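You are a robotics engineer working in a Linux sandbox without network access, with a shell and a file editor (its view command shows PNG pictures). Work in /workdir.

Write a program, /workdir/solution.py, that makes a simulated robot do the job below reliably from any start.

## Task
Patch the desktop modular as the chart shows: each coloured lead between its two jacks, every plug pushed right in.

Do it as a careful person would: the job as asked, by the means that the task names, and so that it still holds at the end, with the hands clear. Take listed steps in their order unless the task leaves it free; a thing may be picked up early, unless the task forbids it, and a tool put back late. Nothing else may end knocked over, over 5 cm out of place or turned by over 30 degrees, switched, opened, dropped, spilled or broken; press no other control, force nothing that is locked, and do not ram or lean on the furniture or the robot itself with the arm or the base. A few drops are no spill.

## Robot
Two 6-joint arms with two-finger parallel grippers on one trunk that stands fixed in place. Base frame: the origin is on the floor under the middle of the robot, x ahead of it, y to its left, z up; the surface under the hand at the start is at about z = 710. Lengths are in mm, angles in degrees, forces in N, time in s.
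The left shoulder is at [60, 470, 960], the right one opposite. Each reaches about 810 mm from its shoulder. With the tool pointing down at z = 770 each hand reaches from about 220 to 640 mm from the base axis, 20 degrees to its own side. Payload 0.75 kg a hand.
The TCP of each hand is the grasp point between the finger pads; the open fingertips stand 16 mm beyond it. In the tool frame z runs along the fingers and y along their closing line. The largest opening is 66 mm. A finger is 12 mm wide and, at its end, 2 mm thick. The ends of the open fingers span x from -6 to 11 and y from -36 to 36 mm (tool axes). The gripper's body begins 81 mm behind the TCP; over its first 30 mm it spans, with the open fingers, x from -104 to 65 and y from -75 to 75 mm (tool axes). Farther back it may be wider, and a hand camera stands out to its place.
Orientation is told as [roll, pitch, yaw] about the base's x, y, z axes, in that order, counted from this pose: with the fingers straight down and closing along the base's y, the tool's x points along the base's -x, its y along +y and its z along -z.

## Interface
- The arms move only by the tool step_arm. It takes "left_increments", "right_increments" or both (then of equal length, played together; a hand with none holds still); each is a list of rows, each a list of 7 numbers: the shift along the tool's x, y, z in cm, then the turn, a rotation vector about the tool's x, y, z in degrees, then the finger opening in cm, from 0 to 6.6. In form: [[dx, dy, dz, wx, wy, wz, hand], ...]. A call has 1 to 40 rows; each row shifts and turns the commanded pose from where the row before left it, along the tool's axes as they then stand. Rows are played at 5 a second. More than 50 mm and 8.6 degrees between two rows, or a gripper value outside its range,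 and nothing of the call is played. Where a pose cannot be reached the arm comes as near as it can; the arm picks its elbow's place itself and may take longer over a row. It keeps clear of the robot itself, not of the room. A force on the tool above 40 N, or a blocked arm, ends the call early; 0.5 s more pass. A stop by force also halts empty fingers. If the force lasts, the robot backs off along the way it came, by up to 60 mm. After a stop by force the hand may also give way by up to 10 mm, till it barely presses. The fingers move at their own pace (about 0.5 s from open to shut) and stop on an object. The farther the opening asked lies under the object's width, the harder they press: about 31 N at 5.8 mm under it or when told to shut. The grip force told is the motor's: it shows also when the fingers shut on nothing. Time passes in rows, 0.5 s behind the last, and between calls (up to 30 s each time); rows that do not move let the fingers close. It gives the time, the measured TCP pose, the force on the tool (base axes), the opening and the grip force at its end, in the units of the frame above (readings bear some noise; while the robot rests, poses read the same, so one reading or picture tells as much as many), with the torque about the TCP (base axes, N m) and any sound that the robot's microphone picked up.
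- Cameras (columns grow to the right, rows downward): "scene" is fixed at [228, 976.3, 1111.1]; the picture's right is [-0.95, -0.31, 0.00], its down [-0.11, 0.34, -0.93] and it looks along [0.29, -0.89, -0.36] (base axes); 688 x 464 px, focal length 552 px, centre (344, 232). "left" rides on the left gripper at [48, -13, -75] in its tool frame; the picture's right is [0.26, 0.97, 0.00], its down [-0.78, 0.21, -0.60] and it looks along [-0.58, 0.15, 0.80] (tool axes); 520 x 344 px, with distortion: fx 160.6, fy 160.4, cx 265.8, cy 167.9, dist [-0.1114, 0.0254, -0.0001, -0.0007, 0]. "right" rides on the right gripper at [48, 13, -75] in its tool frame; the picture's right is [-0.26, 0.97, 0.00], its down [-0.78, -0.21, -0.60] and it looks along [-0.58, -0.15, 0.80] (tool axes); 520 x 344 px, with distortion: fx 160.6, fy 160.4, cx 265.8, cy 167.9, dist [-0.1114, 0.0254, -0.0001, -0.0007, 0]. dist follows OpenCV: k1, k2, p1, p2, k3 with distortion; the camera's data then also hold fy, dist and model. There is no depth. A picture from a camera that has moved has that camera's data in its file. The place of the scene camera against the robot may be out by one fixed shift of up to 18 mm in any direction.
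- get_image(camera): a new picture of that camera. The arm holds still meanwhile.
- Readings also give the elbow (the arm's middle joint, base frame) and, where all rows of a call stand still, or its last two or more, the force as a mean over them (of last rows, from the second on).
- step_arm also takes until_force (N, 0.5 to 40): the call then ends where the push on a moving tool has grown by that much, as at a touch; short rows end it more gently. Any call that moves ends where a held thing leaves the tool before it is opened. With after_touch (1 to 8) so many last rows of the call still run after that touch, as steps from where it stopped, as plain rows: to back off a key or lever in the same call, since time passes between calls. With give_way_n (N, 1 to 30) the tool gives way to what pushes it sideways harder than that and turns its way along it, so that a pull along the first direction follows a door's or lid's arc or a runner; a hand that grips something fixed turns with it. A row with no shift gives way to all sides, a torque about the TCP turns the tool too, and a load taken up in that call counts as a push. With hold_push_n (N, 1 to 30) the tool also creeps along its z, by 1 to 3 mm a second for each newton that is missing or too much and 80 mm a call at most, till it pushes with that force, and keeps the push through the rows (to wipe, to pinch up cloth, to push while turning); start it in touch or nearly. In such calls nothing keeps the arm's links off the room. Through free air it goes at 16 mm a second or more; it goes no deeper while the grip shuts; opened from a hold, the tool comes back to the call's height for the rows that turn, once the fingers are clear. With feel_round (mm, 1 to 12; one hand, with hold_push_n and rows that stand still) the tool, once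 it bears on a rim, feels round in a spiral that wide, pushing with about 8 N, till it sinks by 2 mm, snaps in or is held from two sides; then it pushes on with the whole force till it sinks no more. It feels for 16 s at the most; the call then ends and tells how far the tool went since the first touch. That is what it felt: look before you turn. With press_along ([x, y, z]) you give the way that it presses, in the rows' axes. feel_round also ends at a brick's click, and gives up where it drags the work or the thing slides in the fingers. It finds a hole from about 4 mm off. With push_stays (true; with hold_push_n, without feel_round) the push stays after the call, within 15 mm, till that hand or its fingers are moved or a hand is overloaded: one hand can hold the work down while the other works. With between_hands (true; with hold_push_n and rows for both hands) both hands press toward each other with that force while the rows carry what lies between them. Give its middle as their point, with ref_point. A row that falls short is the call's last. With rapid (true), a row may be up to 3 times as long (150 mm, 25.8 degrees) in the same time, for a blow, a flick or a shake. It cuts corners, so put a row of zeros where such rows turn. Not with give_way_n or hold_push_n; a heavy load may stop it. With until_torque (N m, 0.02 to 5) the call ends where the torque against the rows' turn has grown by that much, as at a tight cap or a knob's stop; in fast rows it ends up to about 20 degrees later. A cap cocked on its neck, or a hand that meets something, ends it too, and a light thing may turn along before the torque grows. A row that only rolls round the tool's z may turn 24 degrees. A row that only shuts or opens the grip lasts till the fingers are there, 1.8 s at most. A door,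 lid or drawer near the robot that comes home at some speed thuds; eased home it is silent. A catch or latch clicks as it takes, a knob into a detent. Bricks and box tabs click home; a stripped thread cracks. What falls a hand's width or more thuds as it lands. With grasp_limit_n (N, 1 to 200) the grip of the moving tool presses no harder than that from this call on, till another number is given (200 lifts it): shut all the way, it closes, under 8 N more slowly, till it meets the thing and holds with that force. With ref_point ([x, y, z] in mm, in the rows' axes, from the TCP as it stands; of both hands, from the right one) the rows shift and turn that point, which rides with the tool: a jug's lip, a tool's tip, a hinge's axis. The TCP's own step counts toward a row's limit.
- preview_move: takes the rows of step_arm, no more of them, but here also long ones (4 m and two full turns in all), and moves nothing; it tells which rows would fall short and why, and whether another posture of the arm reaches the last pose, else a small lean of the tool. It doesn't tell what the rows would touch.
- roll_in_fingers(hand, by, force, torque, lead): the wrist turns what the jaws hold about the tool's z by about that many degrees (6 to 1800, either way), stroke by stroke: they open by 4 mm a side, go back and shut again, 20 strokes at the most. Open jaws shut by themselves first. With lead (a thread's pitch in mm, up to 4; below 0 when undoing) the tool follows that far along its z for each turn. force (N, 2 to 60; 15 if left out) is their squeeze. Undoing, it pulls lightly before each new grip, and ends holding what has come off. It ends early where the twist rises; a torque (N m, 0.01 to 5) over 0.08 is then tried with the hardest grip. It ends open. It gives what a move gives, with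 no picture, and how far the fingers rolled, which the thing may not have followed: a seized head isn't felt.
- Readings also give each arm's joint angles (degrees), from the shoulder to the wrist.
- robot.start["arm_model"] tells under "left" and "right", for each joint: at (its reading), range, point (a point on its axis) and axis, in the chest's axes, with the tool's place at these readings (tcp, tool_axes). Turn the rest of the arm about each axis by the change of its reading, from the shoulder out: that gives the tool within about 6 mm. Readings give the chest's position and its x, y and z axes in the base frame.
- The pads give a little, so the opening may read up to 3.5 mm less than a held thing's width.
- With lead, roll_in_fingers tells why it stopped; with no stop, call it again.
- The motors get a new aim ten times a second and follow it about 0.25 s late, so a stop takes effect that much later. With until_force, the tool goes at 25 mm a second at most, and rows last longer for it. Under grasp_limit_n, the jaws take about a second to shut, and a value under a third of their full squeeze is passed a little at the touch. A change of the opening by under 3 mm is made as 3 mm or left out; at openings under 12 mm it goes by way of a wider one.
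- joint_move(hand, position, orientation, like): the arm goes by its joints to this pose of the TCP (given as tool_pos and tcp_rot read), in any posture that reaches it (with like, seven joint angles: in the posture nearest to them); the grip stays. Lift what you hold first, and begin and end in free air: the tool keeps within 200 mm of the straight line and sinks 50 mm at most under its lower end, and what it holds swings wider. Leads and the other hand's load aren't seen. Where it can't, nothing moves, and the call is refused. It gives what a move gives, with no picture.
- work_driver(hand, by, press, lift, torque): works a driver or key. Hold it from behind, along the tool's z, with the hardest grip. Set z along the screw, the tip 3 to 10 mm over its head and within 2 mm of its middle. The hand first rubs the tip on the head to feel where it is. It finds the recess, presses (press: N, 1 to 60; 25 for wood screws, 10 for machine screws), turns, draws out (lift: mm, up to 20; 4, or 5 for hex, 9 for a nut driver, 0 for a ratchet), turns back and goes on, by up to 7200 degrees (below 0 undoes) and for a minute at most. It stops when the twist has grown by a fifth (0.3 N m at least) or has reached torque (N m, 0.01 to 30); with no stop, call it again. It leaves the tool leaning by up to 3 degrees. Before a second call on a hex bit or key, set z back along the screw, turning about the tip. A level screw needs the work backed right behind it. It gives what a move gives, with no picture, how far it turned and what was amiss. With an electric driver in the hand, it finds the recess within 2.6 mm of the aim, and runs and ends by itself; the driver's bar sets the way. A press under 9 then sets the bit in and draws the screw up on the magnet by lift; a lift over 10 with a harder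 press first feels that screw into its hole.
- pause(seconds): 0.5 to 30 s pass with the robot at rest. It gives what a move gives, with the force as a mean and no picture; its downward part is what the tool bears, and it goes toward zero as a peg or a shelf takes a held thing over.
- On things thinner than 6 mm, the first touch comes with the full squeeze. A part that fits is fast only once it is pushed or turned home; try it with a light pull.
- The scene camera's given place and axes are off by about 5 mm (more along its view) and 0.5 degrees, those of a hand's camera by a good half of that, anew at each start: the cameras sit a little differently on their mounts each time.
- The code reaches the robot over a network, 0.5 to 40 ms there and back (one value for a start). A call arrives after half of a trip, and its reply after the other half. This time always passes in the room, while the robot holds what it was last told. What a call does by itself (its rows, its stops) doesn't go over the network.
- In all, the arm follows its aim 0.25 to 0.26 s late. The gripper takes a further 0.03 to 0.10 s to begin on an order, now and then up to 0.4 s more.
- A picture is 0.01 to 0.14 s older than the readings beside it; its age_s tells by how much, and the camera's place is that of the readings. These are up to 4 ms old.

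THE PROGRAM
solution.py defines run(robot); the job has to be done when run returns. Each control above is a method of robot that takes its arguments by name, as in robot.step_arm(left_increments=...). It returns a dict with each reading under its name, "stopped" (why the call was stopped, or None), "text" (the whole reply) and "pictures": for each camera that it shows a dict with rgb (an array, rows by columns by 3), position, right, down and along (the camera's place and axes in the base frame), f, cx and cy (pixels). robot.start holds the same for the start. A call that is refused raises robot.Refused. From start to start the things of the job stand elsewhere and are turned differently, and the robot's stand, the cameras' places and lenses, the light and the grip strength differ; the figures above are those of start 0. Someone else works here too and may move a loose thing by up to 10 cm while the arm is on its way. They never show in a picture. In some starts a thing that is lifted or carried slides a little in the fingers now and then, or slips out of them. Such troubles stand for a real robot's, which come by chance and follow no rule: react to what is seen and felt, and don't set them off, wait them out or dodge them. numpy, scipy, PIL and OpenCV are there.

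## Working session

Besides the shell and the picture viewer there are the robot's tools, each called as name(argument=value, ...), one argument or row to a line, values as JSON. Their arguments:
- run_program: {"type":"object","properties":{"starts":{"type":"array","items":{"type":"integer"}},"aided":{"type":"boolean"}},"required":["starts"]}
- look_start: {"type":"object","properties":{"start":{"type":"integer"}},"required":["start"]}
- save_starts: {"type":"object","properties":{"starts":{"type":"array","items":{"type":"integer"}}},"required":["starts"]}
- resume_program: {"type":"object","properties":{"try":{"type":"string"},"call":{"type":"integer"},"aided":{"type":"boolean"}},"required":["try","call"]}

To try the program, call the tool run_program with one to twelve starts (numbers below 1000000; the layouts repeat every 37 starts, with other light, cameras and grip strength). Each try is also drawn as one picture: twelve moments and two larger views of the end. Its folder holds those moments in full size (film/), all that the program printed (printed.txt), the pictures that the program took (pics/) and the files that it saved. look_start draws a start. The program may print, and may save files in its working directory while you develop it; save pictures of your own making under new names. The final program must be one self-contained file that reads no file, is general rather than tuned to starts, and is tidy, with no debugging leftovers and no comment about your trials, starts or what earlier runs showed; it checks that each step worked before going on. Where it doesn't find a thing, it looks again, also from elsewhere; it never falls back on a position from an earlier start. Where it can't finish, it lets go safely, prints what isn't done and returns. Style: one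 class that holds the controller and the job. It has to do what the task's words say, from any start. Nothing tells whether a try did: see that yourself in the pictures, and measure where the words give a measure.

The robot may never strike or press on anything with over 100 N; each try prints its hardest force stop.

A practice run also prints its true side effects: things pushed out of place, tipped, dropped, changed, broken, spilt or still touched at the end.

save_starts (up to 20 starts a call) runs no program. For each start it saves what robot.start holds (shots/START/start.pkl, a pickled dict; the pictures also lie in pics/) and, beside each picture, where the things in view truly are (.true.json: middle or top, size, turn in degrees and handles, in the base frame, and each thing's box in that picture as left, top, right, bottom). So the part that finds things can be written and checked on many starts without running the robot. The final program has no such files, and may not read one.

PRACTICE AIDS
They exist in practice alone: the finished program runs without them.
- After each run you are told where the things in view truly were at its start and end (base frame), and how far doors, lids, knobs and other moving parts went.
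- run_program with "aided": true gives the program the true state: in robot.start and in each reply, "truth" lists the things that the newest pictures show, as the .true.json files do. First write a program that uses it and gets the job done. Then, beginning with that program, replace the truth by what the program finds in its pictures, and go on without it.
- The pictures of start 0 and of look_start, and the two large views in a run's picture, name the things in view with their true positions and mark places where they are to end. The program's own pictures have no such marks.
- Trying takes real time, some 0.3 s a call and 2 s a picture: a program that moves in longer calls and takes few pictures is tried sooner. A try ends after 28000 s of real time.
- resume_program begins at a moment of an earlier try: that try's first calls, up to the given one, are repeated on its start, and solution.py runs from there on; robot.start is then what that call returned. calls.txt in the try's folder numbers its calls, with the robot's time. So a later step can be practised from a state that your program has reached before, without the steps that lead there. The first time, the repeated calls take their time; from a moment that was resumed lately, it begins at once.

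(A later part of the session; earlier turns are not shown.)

```bash
cd /workdir && ls && wc -l src/*.py && cat mk.sh && cat dev_cfg.py && cat dev_all.py
```

```text
a.txt
b.txt
base.py
cal_006_start10.pkl
cal_006_start47.pkl
cam.py
common.py
dev10.py
dev_all.py
dev_cfg.py
dev_h1.py
dev_hoist.py
dev_many.py
dev_push.py
dev_state.py
dev_survey.py
dev_wrap.py
dev_x.py
dl.py
e10.py
e11.py
e11b.py
e11c.py
ed.py
exp1.py
exp2.py
exp3.py
exp4.py
exp5.py
exp6.py
hole.pkl
job.py
kin.py
kin_.py
lg.py
lg.sh
lg2.sh
lg3.py
mk.sh
mkres.py
montage.py
pics
pnp.pkl
rings.py
runs
shots
solution.py
src
src_ctx10
src_ctx3
src_ctx4
src_ctx5
src_ctx6
src_ctx7
src_ctx9
start0
t_a.py
t_cab.py
t_cal.py
t_cal2.py
t_cal3.py
t_calls.py
t_ch.py
t_ch2.py
t_ch3.py
t_chart.py
t_col.py
t_cross.py
t_cue.py
t_det.py
t_dim.py
t_ent.py
t_fric.py
t_fric2.py
t_fric3.py
t_fric4.py
t_fric5.py
t_fric6.py
t_h2.py
t_hold.py
t_hold2.py
t_hole.py
t_hov.py
t_hov2.py
t_k.py
t_k2.py
t_k3.py
t_k4.py
t_lag.py
t_land.py
t_lev.py
t_many.py
t_map.py
t_model.py
t_or.py
t_plan.py
t_pnp.py
t_pnp2.py
t_po.py
t_push.py
t_recal.py
t_reg.py
t_reg2.py
t_rep.py
t_roll.py
t_seen.py
t_show.py
t_st.py
t_stiff.py
t_sw.py
t_tau.py
t_teth.py
t_time.py
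t_tr.py
t_v.py
t_w.py
t_worst.py
v
v.png
   313 src/10_head.py
   181 src/20_vision.py
   565 src/30_class.py
   204 src/40_plugs.py
   273 src/50_plan.py
   513 src/60_job.py
  2049 total
#!/bin/bash
cd /workdir; cat src/*.py > job.py
if [ -n "$1" ]; then cat job.py dev_wrap.py "$@" > solution.py; else cp job.py solution.py; fi
python3 -c "import solution"
LIMIT = 6000; FINALE = True; MOVES = 60; HOIST_COST = -5
def run(robot):
    global T0
    b = Dev(robot); T0 = time.time()
    try: b.patch(); b.finish()
    except TimeoutError: print('dev cap')
    except Exception: LOG.append(traceback.format_exc()); print(traceback.format_exc()[-300:])
    print('seated', len(b.seated), 'moves', len(b.states), 'setbacks', sum(b.setbacks.values()), 'real', round(time.time() - T0)); b.dump()
    if FINALE: finale(b); b.dump()
```

```bash
cd /workdir && cat src/60_job.py
```

```text
    # ---- Handling plugs

    def travel_to_any(self, hand, postures):
        self.park(OTHER[hand])
        now = self.joints(hand)
        return any(self.travel(hand, posture) for posture in sorted(postures, key=lambda q: np.abs(q - now).sum()))

    def has_barrel(self, hand):
        return 10.5 < self.opening(hand) < 15.5

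    def close_on(self, hand, centre, axis, fussy):
        """Shut the fingers on a plug and note how it lies in them; gives the width of what they met.

        They open again if that isn't a barrel or, when fussy, if they seem to pinch a cable with it.
        """
        self.set_grip(hand, 0.0, rest=4)
        width = self.opening(hand)
        if 11.2 < width < 13.0 or self.has_barrel(hand) and not fussy:
            tcp, axes = self.pose(hand)
            self.held[hand] = hold_at((centre - tcp) @ axes, axis @ axes)
        else:
            self.let_go(hand)
        return width

    def let_go(self, hand):
        self.set_grip(hand, PLUG_OPENING, rest=3)
        self.held[hand] = None
        self.snagged.discard(hand)

    def view_in_colour(self, hand, colour):
        view = self.picture(hand)
        self.add_cues(view, colour)
        return view

    def measure_hold(self, hand, colour):
        self.held[hand] = self.fit_hold(self.view_in_colour(hand, colour), self.held[hand])
        return self.held[hand]

    def inspect_hold(self, hand, colour):
        """Take the held plug to where it is seen well, if its lead allows, and measure anew how it lies in the fingers."""
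        for postures in itertools.islice(self.showing_postures(hand, colour), 3):
            if self.has_barrel(hand) and self.travel_to_any(hand, postures):
                self.measure_hold(hand, colour)
                break

    def holds_well(self, hand):
        return self.has_barrel(hand) and is_firm(self.held[hand])

    def take_loose(self, grasp, colour):
        """Pick a plug off the desk or the panel."""
        hand, plug, tilt = grasp.hand, grasp.plug, grasp.hold.values[0]
        self.grip[hand] = PLUG_OPENING
        if not self.travel_to_any(hand, grasp.postures):
            return False
        plug = self.fit_lying([self.view_in_colour(hand, colour)], plug.values, (5, 5, 0, 4, 0))
        if plug.score < 0.8 or length(plug.centre - grasp.plug.centre) > 14:
            return False
        hold, axes, positions = self.desk_way(plug, tilt, *grasp.lean)
        aim = positions[-1] + axes @ hold.pad
        if self.guide(hand, hold.pad, aim + 18 * UP, self.wrist_for(hand, hold.pad, aim, axes), 2.0):
            if (self.guide(hand, hold.pad, aim + 8 * UP, tolerance=2.0)
                    and self.lower(hand, hold.pad, aim, (-1, 2, 4), 2.2) > -6):
                if grasp.lean[0]:
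                    self.set_grip(hand, 17.0)
                    self.lower(hand, hold.pad, self.point_of(hand, hold.pad), (5,), 0)
                self.close_on(hand, plug.centre, plug.axis, fussy=self.misses_at(plug) < 2)
        self.shift(hand, 60 * UP, stride=12, rest=2)
        if not (self.held[hand] and self.has_barrel(hand)):
            return False
        hold = self.measure_hold(hand, colour)
        if not (is_firm(hold) and hold.metal > 0.55 and abs(hold.values[0] - tilt) < 6):
            self.inspect_hold(hand, colour)
        return self.has_barrel(hand) and self.held[hand].paint > 0.2

    def arrive_at(self, hand, jack, step):
        """Come before a jack by a step that ends in a picture. Gives that picture and the jack's mouth, or twice None.

        If the picture doesn't show the jack where it should be, the modular is looked for anew.
        """
        view = step()
        mouth = view and self.sight_jack(view, jack)
        if view and mouth is None:
            self.shift(hand, 55 * UP)
            view = step() if self.refind_panel(hand) else None
            mouth = view and self.sight_jack(view, jack)
        return view, self.jack_place(jack) if view and mouth is None else mouth

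    def face_standing(self, grasp):
        """Bring the open fingers before a plug that stands in a jack. Gives a picture from there, or None."""
        hand, pad, axes = grasp.hand, grasp.hold.pad, grasp.axes
        aim = self.standing_centre(grasp.jack) - GRIP_AT * UP
        before = aim + 22 * UP - 22 * unit(axes[:, 2] * [1, 1, 0])
        self.grip[hand] = PLUG_OPENING
        if not self.travel_to_any(hand, grasp.postures):
            return None
        if self.guide(hand, pad, before, self.wrist_for(hand, pad, aim, axes), 3):
            return self.picture(hand)
        self.shift(hand, 45 * UP)
        return None

    def sweep(self, hand, mouth, way):
        """Draw the fingertips over the panel on both sides of a plug, to pull out a cable that lies under its collar."""
        start, end = mouth - 15 * way, mouth + 23 * way
        if self.guide(hand, FINGERTIP, start + 18 * UP, tolerance=2.0):
            self.set_grip(hand, 20.0)
            self.go(hand, [placed(hand, self.joints(hand), spot, FINGERTIP, 0.1)
                           for spot in (start - 5 * UP, mouth - 5 * UP, end - 5 * UP, end + 20 * UP)], stride=4)
            self.set_grip(hand, PLUG_OPENING)

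    def grip_standing(self, grasp, fussy):
        """Close the fingers on a plug that stands in a jack. Gives the place of the jack's mouth, or None.

        A plug that is repeatedly neither seen nor felt is no longer taken to be there.
        """
        hand, jack, hold = grasp.hand, grasp.jack, grasp.hold
        view, mouth = self.arrive_at(hand, jack, lambda: self.face_standing(grasp))
        if view is None:
            return None
        depth, clearness = self.measure_standing(view, jack, mouth)
        if clearness > 0.5:
            self.depths[jack] = min(depth, HOME)
            self.seen_home[jack] = (self.seen_home[jack] + (clearness > 0.8)) * (depth > HOME - 1.7)
        centre = mouth + (PLUG_TIP - self.depth_in(jack)) * UP
        aim = centre - GRIP_AT * UP
        outward = unit(-grasp.axes[:, 2] * [1, 1, 0])
        if grasp.sweep:
            self.sweep(hand, mouth, -grasp.sweep * outward)
        doubt = int(clearness < 0.3)
        if self.guide(hand, hold.pad, aim + 3 * UP + 18 * outward, tolerance=2.5) and self.guide(hand, hold.pad, aim):
            width = self.close_on(hand, centre, -UP, fussy and self.setbacks["pinched", jack] < 2)
            if self.held[hand]:
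                self.missed[jack] = 0
                return np.array([*self.point_of(hand, self.held[hand].pad)[:2], mouth[2]])
            self.setbacks["pinched", jack] += width > 11
            self.depths[jack] = min(self.depths[jack] + 9 * (width < 11), HOME)
            doubt = (doubt + 1) * (width < 4.5)
        self.withdraw(hand)
        self.missed[jack] += doubt
        if self.missed[jack] >= 3:
            self.last_seen[self.standing[jack]] = [self.jack_place(jack)]
            self.forget(jack)
        return None

    def forget(self, jack):
        del self.standing[jack]
        self.seated.discard(jack)
        self.missed[jack] = self.seen_home[jack] = self.setbacks["pinched", jack] = 0

    def withdraw(self, hand):
        """Let go of a plug in a jack and back away from it."""
        self.relax(hand)
        self.let_go(hand)
        self.shift(hand, -33 * self.pose(hand)[1][:, 2] + 5 * UP, 45 * UP, stride=12)

    def tip_of(self, hand):
        return self.held[hand].centre + PLUG_TIP * self.held[hand].axis

    def heard(self, word):
        return any(word in sound for sound in self.sounds)

    def slide(self, hand, mouth, depth, limit):
        """Move the held plug along its jack to a depth or until it snaps home, with a limited force.

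        The pads are kept on the jack's axis, or the plug would cant; where it sticks, it is rocked.
        Gives the depth reached, or minus infinity if the plug turns out not to be in the jack.
        """
        hold, axes, idle = self.held[hand], self.pose(hand)[1], self.lag(hand)
        along = (hold.pad - hold.centre) @ hold.axis
        pad = hold.centre + along * hold.axis
        axes = swing(axes @ (hold.axis * [1, 0, 1]), -UP) @ axes
        level = mouth + (PLUG_TIP - along) * UP
        astray = (self.point_of(hand, pad) - level) * [1, 1, 0]
        sunk = (level - self.point_of(hand, pad))[2]
        way, push, tried, stuck = np.sign(depth - sunk), 0.0, 0.0, False
        self.sounds, self.hardest_push = [], 0.0
        for _ in range(22):
            if way * (depth - sunk) < 0 or stuck and min(push, tried + 2.5) > limit or self.heard("snap"):
                break
            axes = axes @ about_z(turn_vector(axes.T @ self.pose(hand)[1])[2])
            target = level - (sunk + way * (1 if stuck else 3)) * UP + astray * np.clip((13 - sunk) / 6, 0, 1)
            goal = posed(hand, self.joints(hand), target - axes @ pad, axes)
            push = tried = min(push + (2.5 if stuck else 1.0), limit + 2.5)
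            self.hardest_push = max(self.hardest_push, push)
            sides = ROCKING if stuck and push > 7 and sunk > 4.5 else []
            if not self.play(hand, [self.pushing_aim(hand, pad, goal, idle, way * push, side) for side in [*sides, 0 * UP]]):
                break
            now = self.point_of(hand, pad)
            stuck, sunk = way * ((level - now)[2] - sunk) < 1.2, (level - now)[2]
            if way > 0 and length((now - target)[:2]) > 5 and not self.heard("snap"):
                return -np.inf
            missing = (goal - self.joints(hand))[1] / -lead_per_newton(hand, goal, pad)[1, 2]
            push = max(push + way * missing, push if stuck else 0)
        return sunk

    def is_caught(self, hand):
        """Whether the held plug resists a light push to either side, as it does with its tip in a jack."""
        pad, joints, idle = self.held[hand].pad, self.joints(hand), self.lag(hand)
        side = unit(self.pose(hand)[1][:, 1] * [1, 1, 0])
        give = (tool_point(hand, joints + lead_per_newton(hand, joints, pad) @ side, pad) - self.point_of(hand, pad)) @ side
        push, places = np.clip(11 / give, 1.5, 4), []
        for sense in (1, -1):
            self.play(hand, [self.pushing_aim(hand, pad, joints, idle, 0.0, sense * push * side)])
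            places.append(self.point_of(hand, pad))
        self.play(hand, [self.pushing_aim(hand, pad, joints, idle, 0.0)])
        self.wiggle = (places[0] - places[1]) @ side, 2 * push * give
        return (places[0] - places[1]) @ side < 2.8 + 0.3 * push * give

    def take_standing(self, grasp):
        """Draw a plug out of the jack in which it stands."""
        hand, jack = grasp.hand, grasp.jack
        mouth = self.grip_standing(grasp, fussy=True)
        if mouth is None:
            return False
        depth = self.slide(hand, mouth, 4, 28)
        if depth > 4:
            self.seated.discard(jack)
            self.depths[jack] = (self.depths[jack] + depth) / 2
            self.withdraw(hand)
            return False
        self.forget(jack)
        self.shift(hand, 55 * UP, stride=10)
        return self.has_barrel(hand)

    def hoist(self, hand, colour):
        """Lift the held plug until its lead hangs free, and set the other end down where it is easy to take."""
        wanted, now = self.landing_place(hand, colour), self.joints(hand)
        stray = self.last_seen[colour][0] - self.landed[colour] if colour in self.landed and self.last_seen[colour] else 0 * UP
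        place = wanted - np.clip(stray / 2, -45, 45) * [1, 0.5, 0] * (length(stray) < 220)
        postures = next(filter(None, (inverse(hand, place + [-40, 0, 300], hold_axes(direction(yaw * SIDE[hand], 0.0), UP, 50))
                                      for yaw in (0, -15, 15, -30, 30))), None)
        if postures:
            middle = min(postures, key=lambda q: np.abs(q - now).sum())
            top, *way = [placed(hand, middle, place + offset * [1, SIDE[hand], 1]) for offset in HOIST_WAY]
            if self.travel(hand, top):
                self.play(hand, [self.command[hand]], rest=8)
                self.go(hand, way, stride=15, rest=2)
                self.last_seen[colour], self.landed[colour], self.failed_picks[colour] = [wanted], place, []
                if self.has_barrel(hand) and not is_firm(self.measure_hold(hand, colour)):
                    self.inspect_hold(hand, colour)

    def hover(self, hand, jack):
        """Hold the plug upright over a jack. Gives a picture from there, or None."""
        approach = self.jack_approach(hand, jack, self.held[hand])
        if not (approach and self.travel_to_any(hand, approach.postures) and self.has_barrel(hand)):
            return None
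        self.setbacks[approach.mark] += 0.5
        tip, place = self.tip_of(hand), self.jack_place(jack)
        if self.guide(hand, tip, place + 22 * UP, self.wrist_for(hand, tip, place - 3 * UP, approach.axes), 2.5):
            return self.picture(hand)
        self.shift(hand, 40 * UP)
        return None

    def enter_jack(self, hand, jack):
        """Bring the held plug's tip into a jack. Gives the place of the jack's mouth and the depth, or None."""
        view, mouth = self.arrive_at(hand, jack, lambda: self.hover(hand, jack))
        if view is None:
            return None
        if self.setbacks[hand, jack] >= 2 or self.setbacks["push", jack]:
            self.clear_mouth(hand, mouth, 18 if self.setbacks["push", jack] else 11)
        entry = self.find_hole(hand, mouth)
        if not entry:
            self.shift(hand, 55 * UP, stride=10)
        return entry

    def clear_mouth(self, hand, mouth, radius):
        """Push any cable away from a jack by circling it with the tip of the held plug, just above the panel."""
        tip, start = self.tip_of(hand), heading(self.pose(hand)[1][:, 2]) + 90
        rim = mouth + 5 * direction(start, 0.0)
        if self.guide(hand, tip, rim + 8 * UP):
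            level = np.clip(self.touch(hand, tip, rim)[2] - mouth[2], -2, 1) + 1.5
            self.creep(hand, tip, rim + level * UP)
            for outward in direction(start + np.arange(0, 361, 60), 0.0):
                spots = [mouth + level * UP + share * radius * outward for share in (1, 0.75, 0.5)]
                rooms = [min(self.clearance(hand, placed(hand, self.joints(hand), spot + 10 * UP, tip)), 1) for spot in spots]
                self.creep(hand, tip, spots[int(np.argmax(rooms))], stride=5)
            self.creep(hand, tip, self.point_of(hand, tip) + 10 * UP)

    def touch(self, hand, point, spot):
        """Lower a point of the tool to a spot and press lightly straight down; gives where it gets to."""
        goals = [placed(hand, self.joints(hand), spot - depth * UP, point, 0.05) for depth in (-2, 0, 1.5)]
        self.play(hand, [self.pushing_aim(hand, point, goal, self.lag(hand), push) for goal, push in zip(goals, (0, 0, 2.5))], 1)
        return self.point_of(hand, point)

    def next_probe(self, hand, mouth, touches):
        """Where the hole most likely catches the held plug's tip, after some touches that missed it.

        The tip's place is least sure along the camera's line of sight; the level of the touches tells of that error.
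        """
        def catch(distance):
            return 0.92 * np.exp(-(distance / 1.8) ** 4)

        sight = self.pose(hand)[1] @ (self.tip_of(hand) - camera_place(hand))
        offsets = level_grid((-8, -6), (11.1, 6.1), 0, 0.5).reshape(-1, 3)
        spots = mouth + offsets @ about_z(heading(sight)).T
        ahead = np.clip(-0.5 * (np.median([touch[2] for touch in touches]) - mouth[2]), -1.5, 2.5) if touches else 0.0
        odds = sum(share * np.exp(-0.5 * length((offsets[:, :2] - (middle + ahead, 0)) / spread) ** 2) / np.prod(spread)
                   for share, middle, spread in ((0.7, 0.9, (1.4, 0.9)), (0.3, 2.0, (3.8, 1.7))))
        for touch in touches:
            odds = odds * (1 - catch(length((spots - touch)[:, :2])))
        return spots[np.argmax(catch(length(spots[:, None] - spots)) @ odds)]

    def find_hole(self, hand, mouth):
        """Touch the panel around a jack's mouth until the held plug goes in.

        Gives the mouth, at the level where the panel was felt, and the plug's depth; or None.
        """
        tip = self.tip_of(hand)
        touches, levels, drift = [], [], np.zeros(3)
        for _ in range(8):
            level = np.median(levels or mouth[2])
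            spot = np.array([*(self.next_probe(hand, mouth, touches) - drift)[:2], level])
            if not (self.has_barrel(hand) and self.guide(hand, tip, spot + 4.5 * UP, tolerance=1.3)):
                break
            touch = self.touch(hand, tip, spot)
            if touch[2] < level - (0.9 if levels else 1.6):
                felt = np.array([*mouth[:2], min(level, mouth[2] + 2.5)])
                depth = self.slide(hand, felt, 7, 3)
                if depth > (3.5 if levels else 5.5):
                    depth = self.slide(hand, felt, STANDING, 10)
                    return (felt, depth) if depth > 9 else None
                if depth < -10:
                    break
            touches.append(touch)
            levels.append(np.clip(touch[2], mouth[2] - 6, mouth[2] + 10))
            drift = 0.5 * (drift + (touch - spot) * [1, 1, 0])
            self.creep(hand, tip, np.array([*touch[:2], max(level, touch[2]) + 8]), stride=5)
        return None

    def push_home(self, hand, jack, mouth):
        """Push the held plug home. Gives the depth that it then has, or None if it isn't in the jack at all.

        It is home when it is heard to snap, or when it has been seen home before each of two pushes.
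        """
        self.slide(hand, mouth, HOME + 7, min(22 + 3 * self.setbacks["push", jack], 27))
        self.relax(hand)
        depth = (mouth - self.point_of(hand, self.tip_of(hand)))[2]
        caught = self.heard("snap") or jack in self.seated or self.is_caught(hand)
        if self.heard("snap") or jack in self.seated or caught and self.seen_home[jack] >= 2:
            self.seated.add(jack)
            return HOME
        self.setbacks["push", jack] += 1
        return min(depth, HOME - 3) if caught else None

    def insert(self, hand, jack, colour):
        """Put the held plug into a jack so far that it stands, or home if the lead's other end is seen to be in place."""
        entry = self.enter_jack(hand, jack)
        if entry:
            mouth, depth = entry
            others = self.jacks_with(colour)
            complete = {jack, *others} == set(self.wiring[colour])
            if complete and (others[0] in self.seated or self.shows_plug(self.picture(hand), others[0])):
                depth = self.push_home(hand, jack, mouth)
            else:
                if complete:
                    depth = self.slide(hand, mouth, 19, 10)
                    self.relax(hand)
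                depth = depth if depth > 0 and self.is_caught(hand) else None
            if depth:
                self.standing[jack], self.depths[jack] = colour, depth
                self.withdraw(hand)
                return True
            self.shift(hand, 80 * UP, stride=8)
        self.setbacks[hand, jack] += 1
        return False

    def deliver(self, hand, colour, jack, source):
        """Put the held plug into a jack or, failing that, into any other. Gives the jack that took it, or None."""
        for attempt in range(4):
            if hand in self.snagged:
                jack = source
            elif attempt > 1:
                jack = next(iter(self.spare_jacks(hand, colour, source)), None)
            if not (jack and self.holds_well(hand)):
                break
            if self.insert(hand, jack, colour):
                return jack
            self.inspect_hold(hand, colour)
        return None

    def lay_down(self, hand, colour):
        """Lay the held plug on the desk where it is easy to take again, or else right below, and open the fingers."""
        hold = self.held[hand]
        for place in itertools.islice(self.resting_places(hand, colour), 4) if self.opening(hand) > 3 else ():
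            if self.travel_to_any(hand, place.postures):
                wrist = self.wrist_for(hand, hold.centre, place.centre, place.axes)
                self.guide(hand, hold.centre, place.centre + 22 * UP, wrist, 3)
                self.lower(hand, hold.centre, place.centre, range(-16, 5, 4), 2.5)
                break
        for _ in range(4 * (self.opening(hand) > 3)):
            room = self.clearance(hand, self.joints(hand))
            if room > 12:
                self.shift(hand, (7 - room) * UP)
        self.last_seen[colour] = [self.point_of(hand, hold.centre)] + self.last_seen.get(colour, [])
        self.let_go(hand)
        self.shift(hand, 60 * UP)

    def push_again(self, grasp):
        """Take hold of a plug that stands in its jack and push it; tell whether it could be gripped."""
        hand, jack = grasp.hand, grasp.jack
        mouth = self.grip_standing(grasp, fussy=False)
        if mouth is not None:
            self.depths[jack] = self.push_home(hand, jack, mouth) or self.depths[jack]
            self.withdraw(hand)
        return mouth is not None

    def move_plug(self, move, colour):
        """Carry out a move, and tell whether it went as planned. A plug that won't go home is now and then put in afresh."""
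        grasp, hand = move.grasp, move.grasp.hand
        afresh = bool(grasp.jack) and grasp.jack == move.jack and not move.hoist
        if afresh and not self.is_hopeless(move.jack):
            return self.push_again(grasp) and move.jack in self.seated
        self.setbacks["hoist", colour] += bool(grasp.jack) and move.hoist
        taken = self.take_standing(grasp) if grasp.jack else self.take_loose(grasp, colour)
        self.setbacks["push", move.jack] += afresh and not taken
        if grasp.plug and taken:
            self.last_seen[colour] = [place for place in self.last_seen[colour] if length(place - grasp.plug.centre) > 1]
        if taken and move.hoist:
            self.hoist(hand, colour)
        elif taken and grasp.jack and (afresh or self.hardest_push > 10):
            self.inspect_hold(hand, colour)
        jack = taken and move.jack and self.deliver(hand, colour, move.jack, grasp.jack)
        if jack:
            self.last_seen[colour] = [self.dragged(place, jack) for place in self.last_seen.get(colour, [])]
        elif grasp.plug and not taken:
            self.failed_picks[colour].append(grasp.plug.centre)
        if self.held[hand]:
            self.lay_down(hand, colour)
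        return taken and jack == move.jack

    # ---- The job

    def is_patched(self, colour):
        return self.seated.issuperset(self.wiring[colour])

    def patch_lead(self, colour):
        self.in_work = colour
        for _ in range(12):
            move = None if self.is_patched(colour) else self.plan_move(colour)
            if move is None:
                break
            if not self.move_plug(move, colour):
                self.setbacks[move.grasp.mark] += 1
        if len(self.jacks_with(colour)) == 2:
            self.last_seen[colour] = []

    def lead_order(self):
        """The leads that are not patched yet, those next to the modular first."""
        def remoteness(colour):
            return min((abs(self.to_panel(place)[1]) for place in self.last_seen.get(colour, [])), default=np.inf)

        return sorted((colour for colour in self.wiring if not self.is_patched(colour)), key=remoteness)

    def inspect(self):
        """Look over the finished patch, and push again any plug that seems to stand high.

        If a cable was caught or a plug was heard to pop out, that goes for every plug that isn't seen to be home.
        """
        unseen, high = set(self.seated), set()
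        for eye, hand in itertools.product(((-170, 110, 150), (-60, 260, 170), (-170, 20, 170)), HANDS):
            side = np.array([1, SIDE[hand], 1])
            view = unseen and self.look(hand, self.from_panel(side * eye), self.from_panel(side * [0, 90, 0]))
            for jack in list(unseen) if view else ():
                mouth = self.sight_jack(view, jack)
                depth, clearness = (0, 0) if mouth is None else self.measure_standing(view, jack, mouth)
                if clearness > 0.55 and depth > HOME - 2.5:
                    unseen.remove(jack)
                elif clearness > 0.55 and depth < HOME - 4:
                    high.add(jack)
        for jack in unseen if self.disturbed else unseen & high:
            for grasp in sorted(self.jack_grasps(jack), key=lambda grasp: -grasp.merit)[:4]:
                if jack not in self.standing or self.push_again(grasp):
                    break
        self.disturbed = False

    def is_done(self):
        return bool(self.wiring) and all(map(self.is_patched, self.wiring))

    def patch(self):
        for hand in HANDS:
            self.renew_command(hand)
        for hand in HANDS:
            self.calibrate(hand)
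        self.wiring = self.read_chart()
        self.survey()
        for _ in range(5):
            for colour in self.lead_order():
                self.patch_lead(colour)
            if self.is_done():
                self.inspect()
            if self.is_done():
                break

    def finish(self):
        """Let go of anything, take the hands clear and tell what is left to do."""
        for hand in HANDS:
            if self.held[hand]:
                self.lay_down(hand, self.in_work)
            self.park(hand)
        if self.is_done():
            print("All leads are patched.")
        else:
            print("Not patched:", ", ".join(self.lead_order()) or "all leads")


def run(robot):
    patcher = Patcher(robot)
    try:
        patcher.patch()
    except GiveUp as reason:
        print("Stopped because", reason)
    finally:
        patcher.finish()
```

```bash
cd /workdir && cat src/50_plan.py
```

```text
    # ---- Choosing how to move a plug

    def rate_way(self, hand, axes, positions, opening, but=None, tips_touch=False):
        """Rate a straight approach through some TCP positions: (merit, postures at its start), or None."""
        postures = [inverse(hand, position, axes, 10) for position in positions]
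        if not all(postures):
            return None
        starts = []
        for way in ([min(found, key=lambda q: np.abs(q - start).sum()) for found in postures] for start in postures[0]):
            bend = np.abs(np.array(way)[:, 4]).min()
            if bend > 9 and np.abs(np.diff(way, axis=0)).max() < 45:
                starts.append(way[0])
        if not starts:
            return None
        local = np.concatenate([finger_points(opening), BODY_POINTS])
        spare = 9.0 * tips_touch * (local[:, 2:] > 0) * UP
        points = np.concatenate([local @ axes.T + position + spare for position in positions[-2:]])
        room = self.room_distance(points, but).min()
        if room < 2:
            return None
        cables = self.plug_distance(points, but, 30, 35)
        stretch = length(positions[-1] - HAND_LENGTH * axes[:, 2] - SHOULDER * [1, -SIDE[hand], 1])
        merit = (min(room, 12) / 12 + 0.6 * min(bend, 28) / 28 - 1.4 * np.clip((stretch - 500) / 90, 0, 1) ** 2
                 + 0.5 * np.tanh(np.minimum(cables, 0).mean() / 1.5))
        return merit, starts

    def jack_approach(self, hand, jack, hold, opening=14.0, sweep=0):
        """The best way for a hand with a hold to come down on a jack, or None. The lead should not arch over the hand."""
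        best, place = None, self.jack_place(jack)
        depth = HOME if self.wiring_colour(jack) else STANDING + 7
        partners = [unit(self.jack_place(other) - place) for other in self.jacks_with(self.standing.get(jack, self.in_work))]
        favourite, leeway = (SWEEP_SIDES[(self.setbacks["push", jack] - 1) // 2 % 4], 90) if sweep else (180, 900)
        for azimuth in range(60, 301, 10):
            outward = direction(azimuth, 0.0)
            axes = hold_axes(-UP, outward, hold.values[0])
            axes = swing(axes @ hold.axis, -UP) @ axes
            tcp = place - axes @ (hold.centre + PLUG_TIP * hold.axis)
            positions = [tcp + rise * UP for rise in (60, 5, -depth - 4)]
            positions += [place - axes @ FINGERTIP + sweep * reach * outward for reach in (15, -23) if sweep]
            rating = self.rate_way(hand, axes, positions, opening, jack, tips_touch=bool(sweep))
            if rating:
                merit = (rating[0] - abs(azimuth - favourite) / leeway - 0.4 * self.setbacks[hand, jack, azimuth // 30]
                         - 0.25 * self.setbacks[hand, jack] - sum(0.7 * max(outward @ partner - 0.6, 0) for partner in partners))
                if best is None or merit > best.merit:
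                    best = SimpleNamespace(merit=merit, axes=axes, postures=rating[1], mark=(hand, jack, azimuth // 30))
        return best

    def wiring_colour(self, jack):
        return next((colour for colour, jacks in self.wiring.items() if jack in jacks), None)

    @staticmethod
    def desk_way(plug, tilt, roll, aside):
        """Hold, tool axes and TCP positions for taking a loose plug, with the hand rolled and shifted to one side of it."""
        hold = make_hold(tilt, False)
        outward = turn(roll * plug.axis) @ unit(UP - plug.axis * plug.axis[2])
        axes = hold_axes(plug.axis, outward, tilt)
        tcp = plug.centre - axes @ hold.centre + aside * unit(axes[:, 1] * [1, 1, 0])
        return hold, axes, [tcp + 55 * UP - 25 * plug.axis, tcp + 22 * UP, tcp]

    def desk_grasps(self, plug, tilts=(45, 40, 33, 25, 15)):
        """For each hand and tilt, the best way to take a loose plug."""
        for hand, tilt in itertools.product(HANDS, tilts):
            best = None
            for roll, aside in ((0, 0), (0, 3), (10, 0), (10, 3), (19, 1), (19, 4), (27, 5)):
                cost = (roll / 24) ** 2 + aside / 15 + ((45 - tilt) / 22) ** 2 / (1 + (45 - tilt) / 45)
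                for side in (1, -1)[:1 + (roll + aside > 0)] if best is None or best.merit < 1.5 - cost else ():
                    hold, axes, positions = self.desk_way(plug, tilt, side * roll, side * aside)
                    rating = self.rate_way(hand, axes, positions, PLUG_OPENING, tips_touch=True)
                    mark = hand, plug.colour, tilt, side * roll
                    merit = rating[0] - cost - 0.3 * self.setbacks[mark] if rating else None
                    if rating and (best is None or merit > best.merit):
                        best = SimpleNamespace(hand=hand, plug=plug, jack=None, hold=hold, lean=(side * roll, side * aside),
                                               mark=mark, postures=rating[1], merit=merit)
            if best:
                best.merit -= 0.4 * self.misses_at(plug)
                yield best

    def jack_grasps(self, jack, sweep=0):
        """For each hand and tilt, the best way to take a plug that stands in a jack.

        With a sweep of 1 or -1, there has to be room to draw the fingertips past it, forward or back.
        """
        for hand, tilt in itertools.product(HANDS, (62, 54, 46) if sweep else (54, 46, 36)):
            hold = make_hold(tilt, True)
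            approach = self.jack_approach(hand, jack, hold, PLUG_OPENING, sweep)
            if approach:
                yield SimpleNamespace(hand=hand, plug=None, jack=jack, hold=hold, sweep=sweep, **vars(approach))

    def push_grasps(self, jack):
        """Ways to grip a plug that is to be pushed home. One that stopped just short may have a cable under it."""
        failures = self.setbacks["push", jack]
        blocked = failures and self.depths[jack] > HOME - 6.5 and not self.seen_home[jack] and not self.is_hopeless(jack)
        return blocked and list(self.jack_grasps(jack, 1 if failures % 2 else -1)) or list(self.jack_grasps(jack))

    def is_hopeless(self, jack):
        """Whether a plug has been pushed in vain so often that it had better be drawn out and put in afresh."""
        return self.setbacks["push", jack] % 8 == 7 and not self.seen_home[jack]

    def dragged(self, place, jack):
        """Where a loose plug ends up when the other end of its lead is taken to a jack."""
        offset = (place - self.jack_place(jack)) * [1, 1, 0]
        return place - unit(offset) * max(length(offset) - LEAD_DRAG, 0)

    def drag_risk(self, place, jack):
        """From 0 to 1, how likely a loose plug is dragged to an awkward place when its lead goes to a jack."""
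        if length((place - self.jack_place(jack))[:2]) < LEAD_DRAG - 30:
            return 0.0
        place = self.dragged(place, jack)
        beside_case = box_distance(self.to_panel(place)[:2], CASE_LOW[:2], CASE_HIGH[:2])
        return float(np.clip(max(135 - beside_case, 110 - self.chart_distance(place)) / 60, 0, 1))

    def crowding(self, place, colour):
        """How much the other leads' loose plugs are in the way at a place."""
        return sum(max(1 - length(place - other) / 90, 0)
                   for name, others in self.last_seen.items() if name != colour for other in others)

    def landing_place(self, hand, colour):
        """A free place on a hand's side of the modular for the hanging end of a lead."""
        def cost(place):
            return (2 * self.crowding(place, colour) + max(100 - self.chart_distance(place + [40, 0, 0]), 0) / 30
                    + abs(place[0] - 500) / 150 + abs(self.to_panel(place)[1]) / 100)

        places = [self.from_panel(np.array([x, y * SIDE[hand], BARREL_RADIUS - CASE_HEIGHT]))
                  for x in range(20, 221, 20) for y in (340, 355, 370)]
        return min(places, key=cost)

    def tether(self, place, colour):
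        """How far a place is from the jack in which a lead has a plug."""
        return max((length(place - self.jack_place(jack)) for jack in self.jacks_with(colour)), default=0)

    def resting_places(self, hand, colour):
        """Yield places beside the modular where the held plug can be laid and easily taken again, the best first."""
        hold, now = self.held[hand], self.pose(hand)[0]
        options = []
        for x, y, yaw in itertools.product(range(-20, 181, 40), (-340, -300, -265, 265, 300, 340), range(-60, 61, 20)):
            centre, axis = self.from_panel(np.array([x, y, BARREL_RADIUS - CASE_HEIGHT])), direction(yaw, 0.0)
            if (self.tether(centre + PLUG_BACK * axis, colour) < LEAD_SPAN and centre[0] > 400
                    and self.chart_distance(centre + PLUG_TIP * axis) > 35):
                cost = 3 * self.crowding(centre, colour) + length(centre - now) / 300 + abs(yaw) / 100 - abs(y) / 150
                options.append((cost + self.setbacks["laid", x, y], len(options), centre, axis, ("laid", x, y)))
        for _, _, centre, axis, mark in sorted(options):
            axes = hold_axes(axis, UP, hold.values[0])
            axes = swing(axes @ hold.axis, axis) @ axes
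            tcp = centre - axes @ hold.centre
            rating = self.rate_way(hand, axes, [tcp + rise * UP for rise in (60, 22, 0)], PLUG_OPENING, tips_touch=True)
            if rating and any(self.desk_grasps(SimpleNamespace(centre=centre, axis=axis, colour=colour), (40,))):
                self.setbacks[mark] += 1
                yield SimpleNamespace(centre=centre, axes=axes, postures=rating[1])

    def showing_postures(self, hand, colour):
        """Postures in which the hand's camera sees the held plug's shaft against the bare desk, the handiest first."""
        hold, (now, axes) = self.held[hand], self.pose(hand)
        options, course = [], heading(axes[:, 2])
        for x, y, yaw, pitch in itertools.product((-30, 30, 90), range(-270, 271, 60), range(-100, 101, 25), (0, 20)):
            centre, axis = self.from_panel(np.array([x, y, 135.0 + 2 * pitch])), direction(yaw, pitch)
            axes = hold_axes(axis, direction(yaw, pitch + 90), hold.values[0])
            tcp = centre - axes @ hold.centre
            eye = tcp + axes @ camera_place(hand)
            sights = centre + np.outer((-15, 15, 50), axis) - eye
            behind = eye + sights * (self.desk_z() - eye[2]) / np.minimum(sights[:, 2:], -1)
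            beside_case = box_distance(self.to_panel(behind)[:, :2], CASE_LOW[:2], CASE_HIGH[:2])
            tether = self.tether(centre + PLUG_BACK * axis - 50 * UP, colour)
            if (tether < LEAD_SPAN and beside_case[1:].min() > 40 and self.chart_distance(behind).min() > 30
                    and box_distance(behind[:, :2], DESK_LOW, DESK_HIGH).max() < -20):
                cost = (length(tcp - now) + (abs(yaw) + abs(wrap(yaw - course))) / 2 + 5 * pitch
                        + 150 * (beside_case[0] < 45) + 4 * max(tether - 220, 0))
                options.append((cost, len(options), tcp, axes))
        for _, _, tcp, axes in sorted(options):
            postures = [q for q in inverse(hand, tcp, axes, 10) if abs(q[4]) > 9 and self.clearance(hand, q) > 30]
            if postures:
                yield postures

    def span(self, jack, other):
        return length(self.jack_place(jack) - self.jack_place(other))

    def rate_jacks(self, colour):
        """The cost for each hand of a visit to each jack, and of all moves from each jack to each of a lead's own.

        A move without any trouble costs 1.
        """
        visits = collections.defaultdict(lambda: np.inf)
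        for hand, jack in itertools.product(HANDS, JACKS):
            holds = [make_hold(tilt, True) for tilt in (46, 36) if self.standing.get(jack, colour) == colour]
            approach = next(filter(None, (self.jack_approach(hand, jack, hold, PLUG_OPENING) for hold in holds)), None)
            if approach:
                visits[hand, jack] = FULL_MERIT - approach.merit
        routes = collections.defaultdict(lambda: np.inf)
        for target, other in itertools.permutations(self.wiring[colour]):
            routes[target, target] = 0.0
            stops = [jack for jack in JACKS if jack == target or jack not in self.standing and 0 < self.span(jack, other) < LEAD_SPAN]
            for hand in HANDS * 2:
                onward = 1 + min(visits[hand, stop] + routes[stop, target] for stop in stops)
                for jack in set(JACKS) - self.seated:
                    routes[jack, target] = min(routes[jack, target], visits[hand, jack] + onward)
        return visits, routes

    def cost_after(self, colour, jack, partner, visits, routes):
        """The cost of the moves that a lead still needs with one plug in a jack.

        Its partner is the jack in which the other plug stands, or the place where that lies.
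        """
        costs = []
        for target, other in itertools.permutations(self.wiring[colour]):
            if isinstance(partner, tuple):
                span = self.span(jack, partner)
                rest = routes[partner, other] + (span / LEAD_SPAN) ** 2 / 4 if span < LEAD_SPAN else np.inf
            else:
                hand = "left" if self.to_panel(partner)[1] > 0 else "right"
                rest = (1 + 4 * (1 + self.setbacks["hoist", colour]) * self.drag_risk(partner, jack)
                        + min(visits[hand, stop] + routes[stop, other] for stop in JACKS if 0 < self.span(stop, jack) < LEAD_SPAN))
            costs.append(routes[jack, target] + rest + self.span(jack, target) / 2000)
        return min(costs)

    def best_move(self, colour, choices):
        """The cheapest move among some choices, or None.

        A choice has the grasps of one plug, its partner (None if the lead is to be hoisted) and a surcharge.
        """
        best, ratings = None, self.rate_jacks(colour)
        for grasps, partner, surcharge in choices:
            for hand in {grasp.hand for grasp in grasps}:
                end = self.landing_place(hand, colour) if partner is None else partner
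                jacks = [jack for jack in JACKS if jack not in self.standing or partner is None and jack == grasps[0].jack]
                options = [(surcharge + self.cost_after(colour, jack, end, *ratings) + FULL_MERIT - grasp.merit, jack, grasp)
                           for jack in jacks for grasp in grasps if grasp.hand == hand]
                for cost, jack, grasp in sorted(options, key=lambda option: option[0]):
                    approach = cost < (best.cost if best else np.inf) and self.jack_approach(hand, jack, grasp.hold)
                    if approach and (best is None or cost + FULL_MERIT - approach.merit < best.cost):
                        best = SimpleNamespace(grasp=grasp, jack=jack, hoist=partner is None,
                                               cost=cost + FULL_MERIT - approach.merit)
        return best

    def plan_move(self, colour):
        """The best next move for a lead: a grasp, the jack to take the plug to, and whether to hoist the lead on the way.

        No plug is pushed home while the other end is loose: by a plug that just stands, the lead can still be hoisted.
        The plug that has stood longer is pushed first, since it may have been pulled out meanwhile.
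        """
        jacks = self.jacks_with(colour)
        if set(jacks) == set(self.wiring[colour]):
            moves = [SimpleNamespace(grasp=grasp, jack=jack, hoist=False,
                                     cost=self.setbacks["push", jack] + rank / 2 - grasp.merit / 4)
                     for rank, jack in enumerate(jacks) if jack not in self.seated for grasp in self.push_grasps(jack)]
            return min(moves, key=lambda move: move.cost, default=None)
        if len(jacks) == 2:
            return self.best_move(colour, [(list(self.jack_grasps(jack)), other, 0) for jack, other in itertools.permutations(jacks)
                                           if jack not in self.wiring[colour]])
        hoists = self.setbacks["hoist", colour]
        may_hoist = bool(jacks) and jacks[0] not in self.seated and hoists < 4
        plugs = self.find_plugs(colour, thorough=not may_hoist)
        grasps = [[grasp for grasp in self.desk_grasps(plug) if not may_hoist or grasp.merit > 0.5 - 0.25 * hoists] for plug in plugs]
        if jacks:
            choices = [(some, jacks[0], 0) for some in grasps]
        else:
            choices = [(some, None, HOIST_COST) for some in grasps]
            choices += [(grasps[k], plugs[1 - k].centre, FULL_MERIT - max(grasp.merit for grasp in grasps[1 - k]))
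                        for k in range(2) if len(plugs) == 2 and grasps[1 - k]]
        move = self.best_move(colour, choices)
        if not move and not may_hoist:
            grasps = [grasp for plug in plugs for grasp in self.desk_grasps(plug, (33, 18, 3, -15, -30))]
            move = grasps and SimpleNamespace(grasp=max(grasps, key=lambda grasp: grasp.merit), jack=None, hoist=not jacks)
        return move or self.best_move(colour, [(list(self.jack_grasps(jack)), None, 0) for jack in jacks])

    def spare_jacks(self, hand, colour, source):
        """Free jacks in which the held plug could stand, the one that it came from first."""
        merits = {}
        for jack in JACKS:
            if jack not in self.standing and self.tether(self.jack_place(jack), colour) < LEAD_SPAN:
                approach = self.jack_approach(hand, jack, self.held[hand])
                if approach:
                    merits[jack] = approach.merit + (jack == source) - length(self.jack_place(jack) - self.pose(hand)[0]) / 500
        return sorted(merits, key=merits.get, reverse=True)
```

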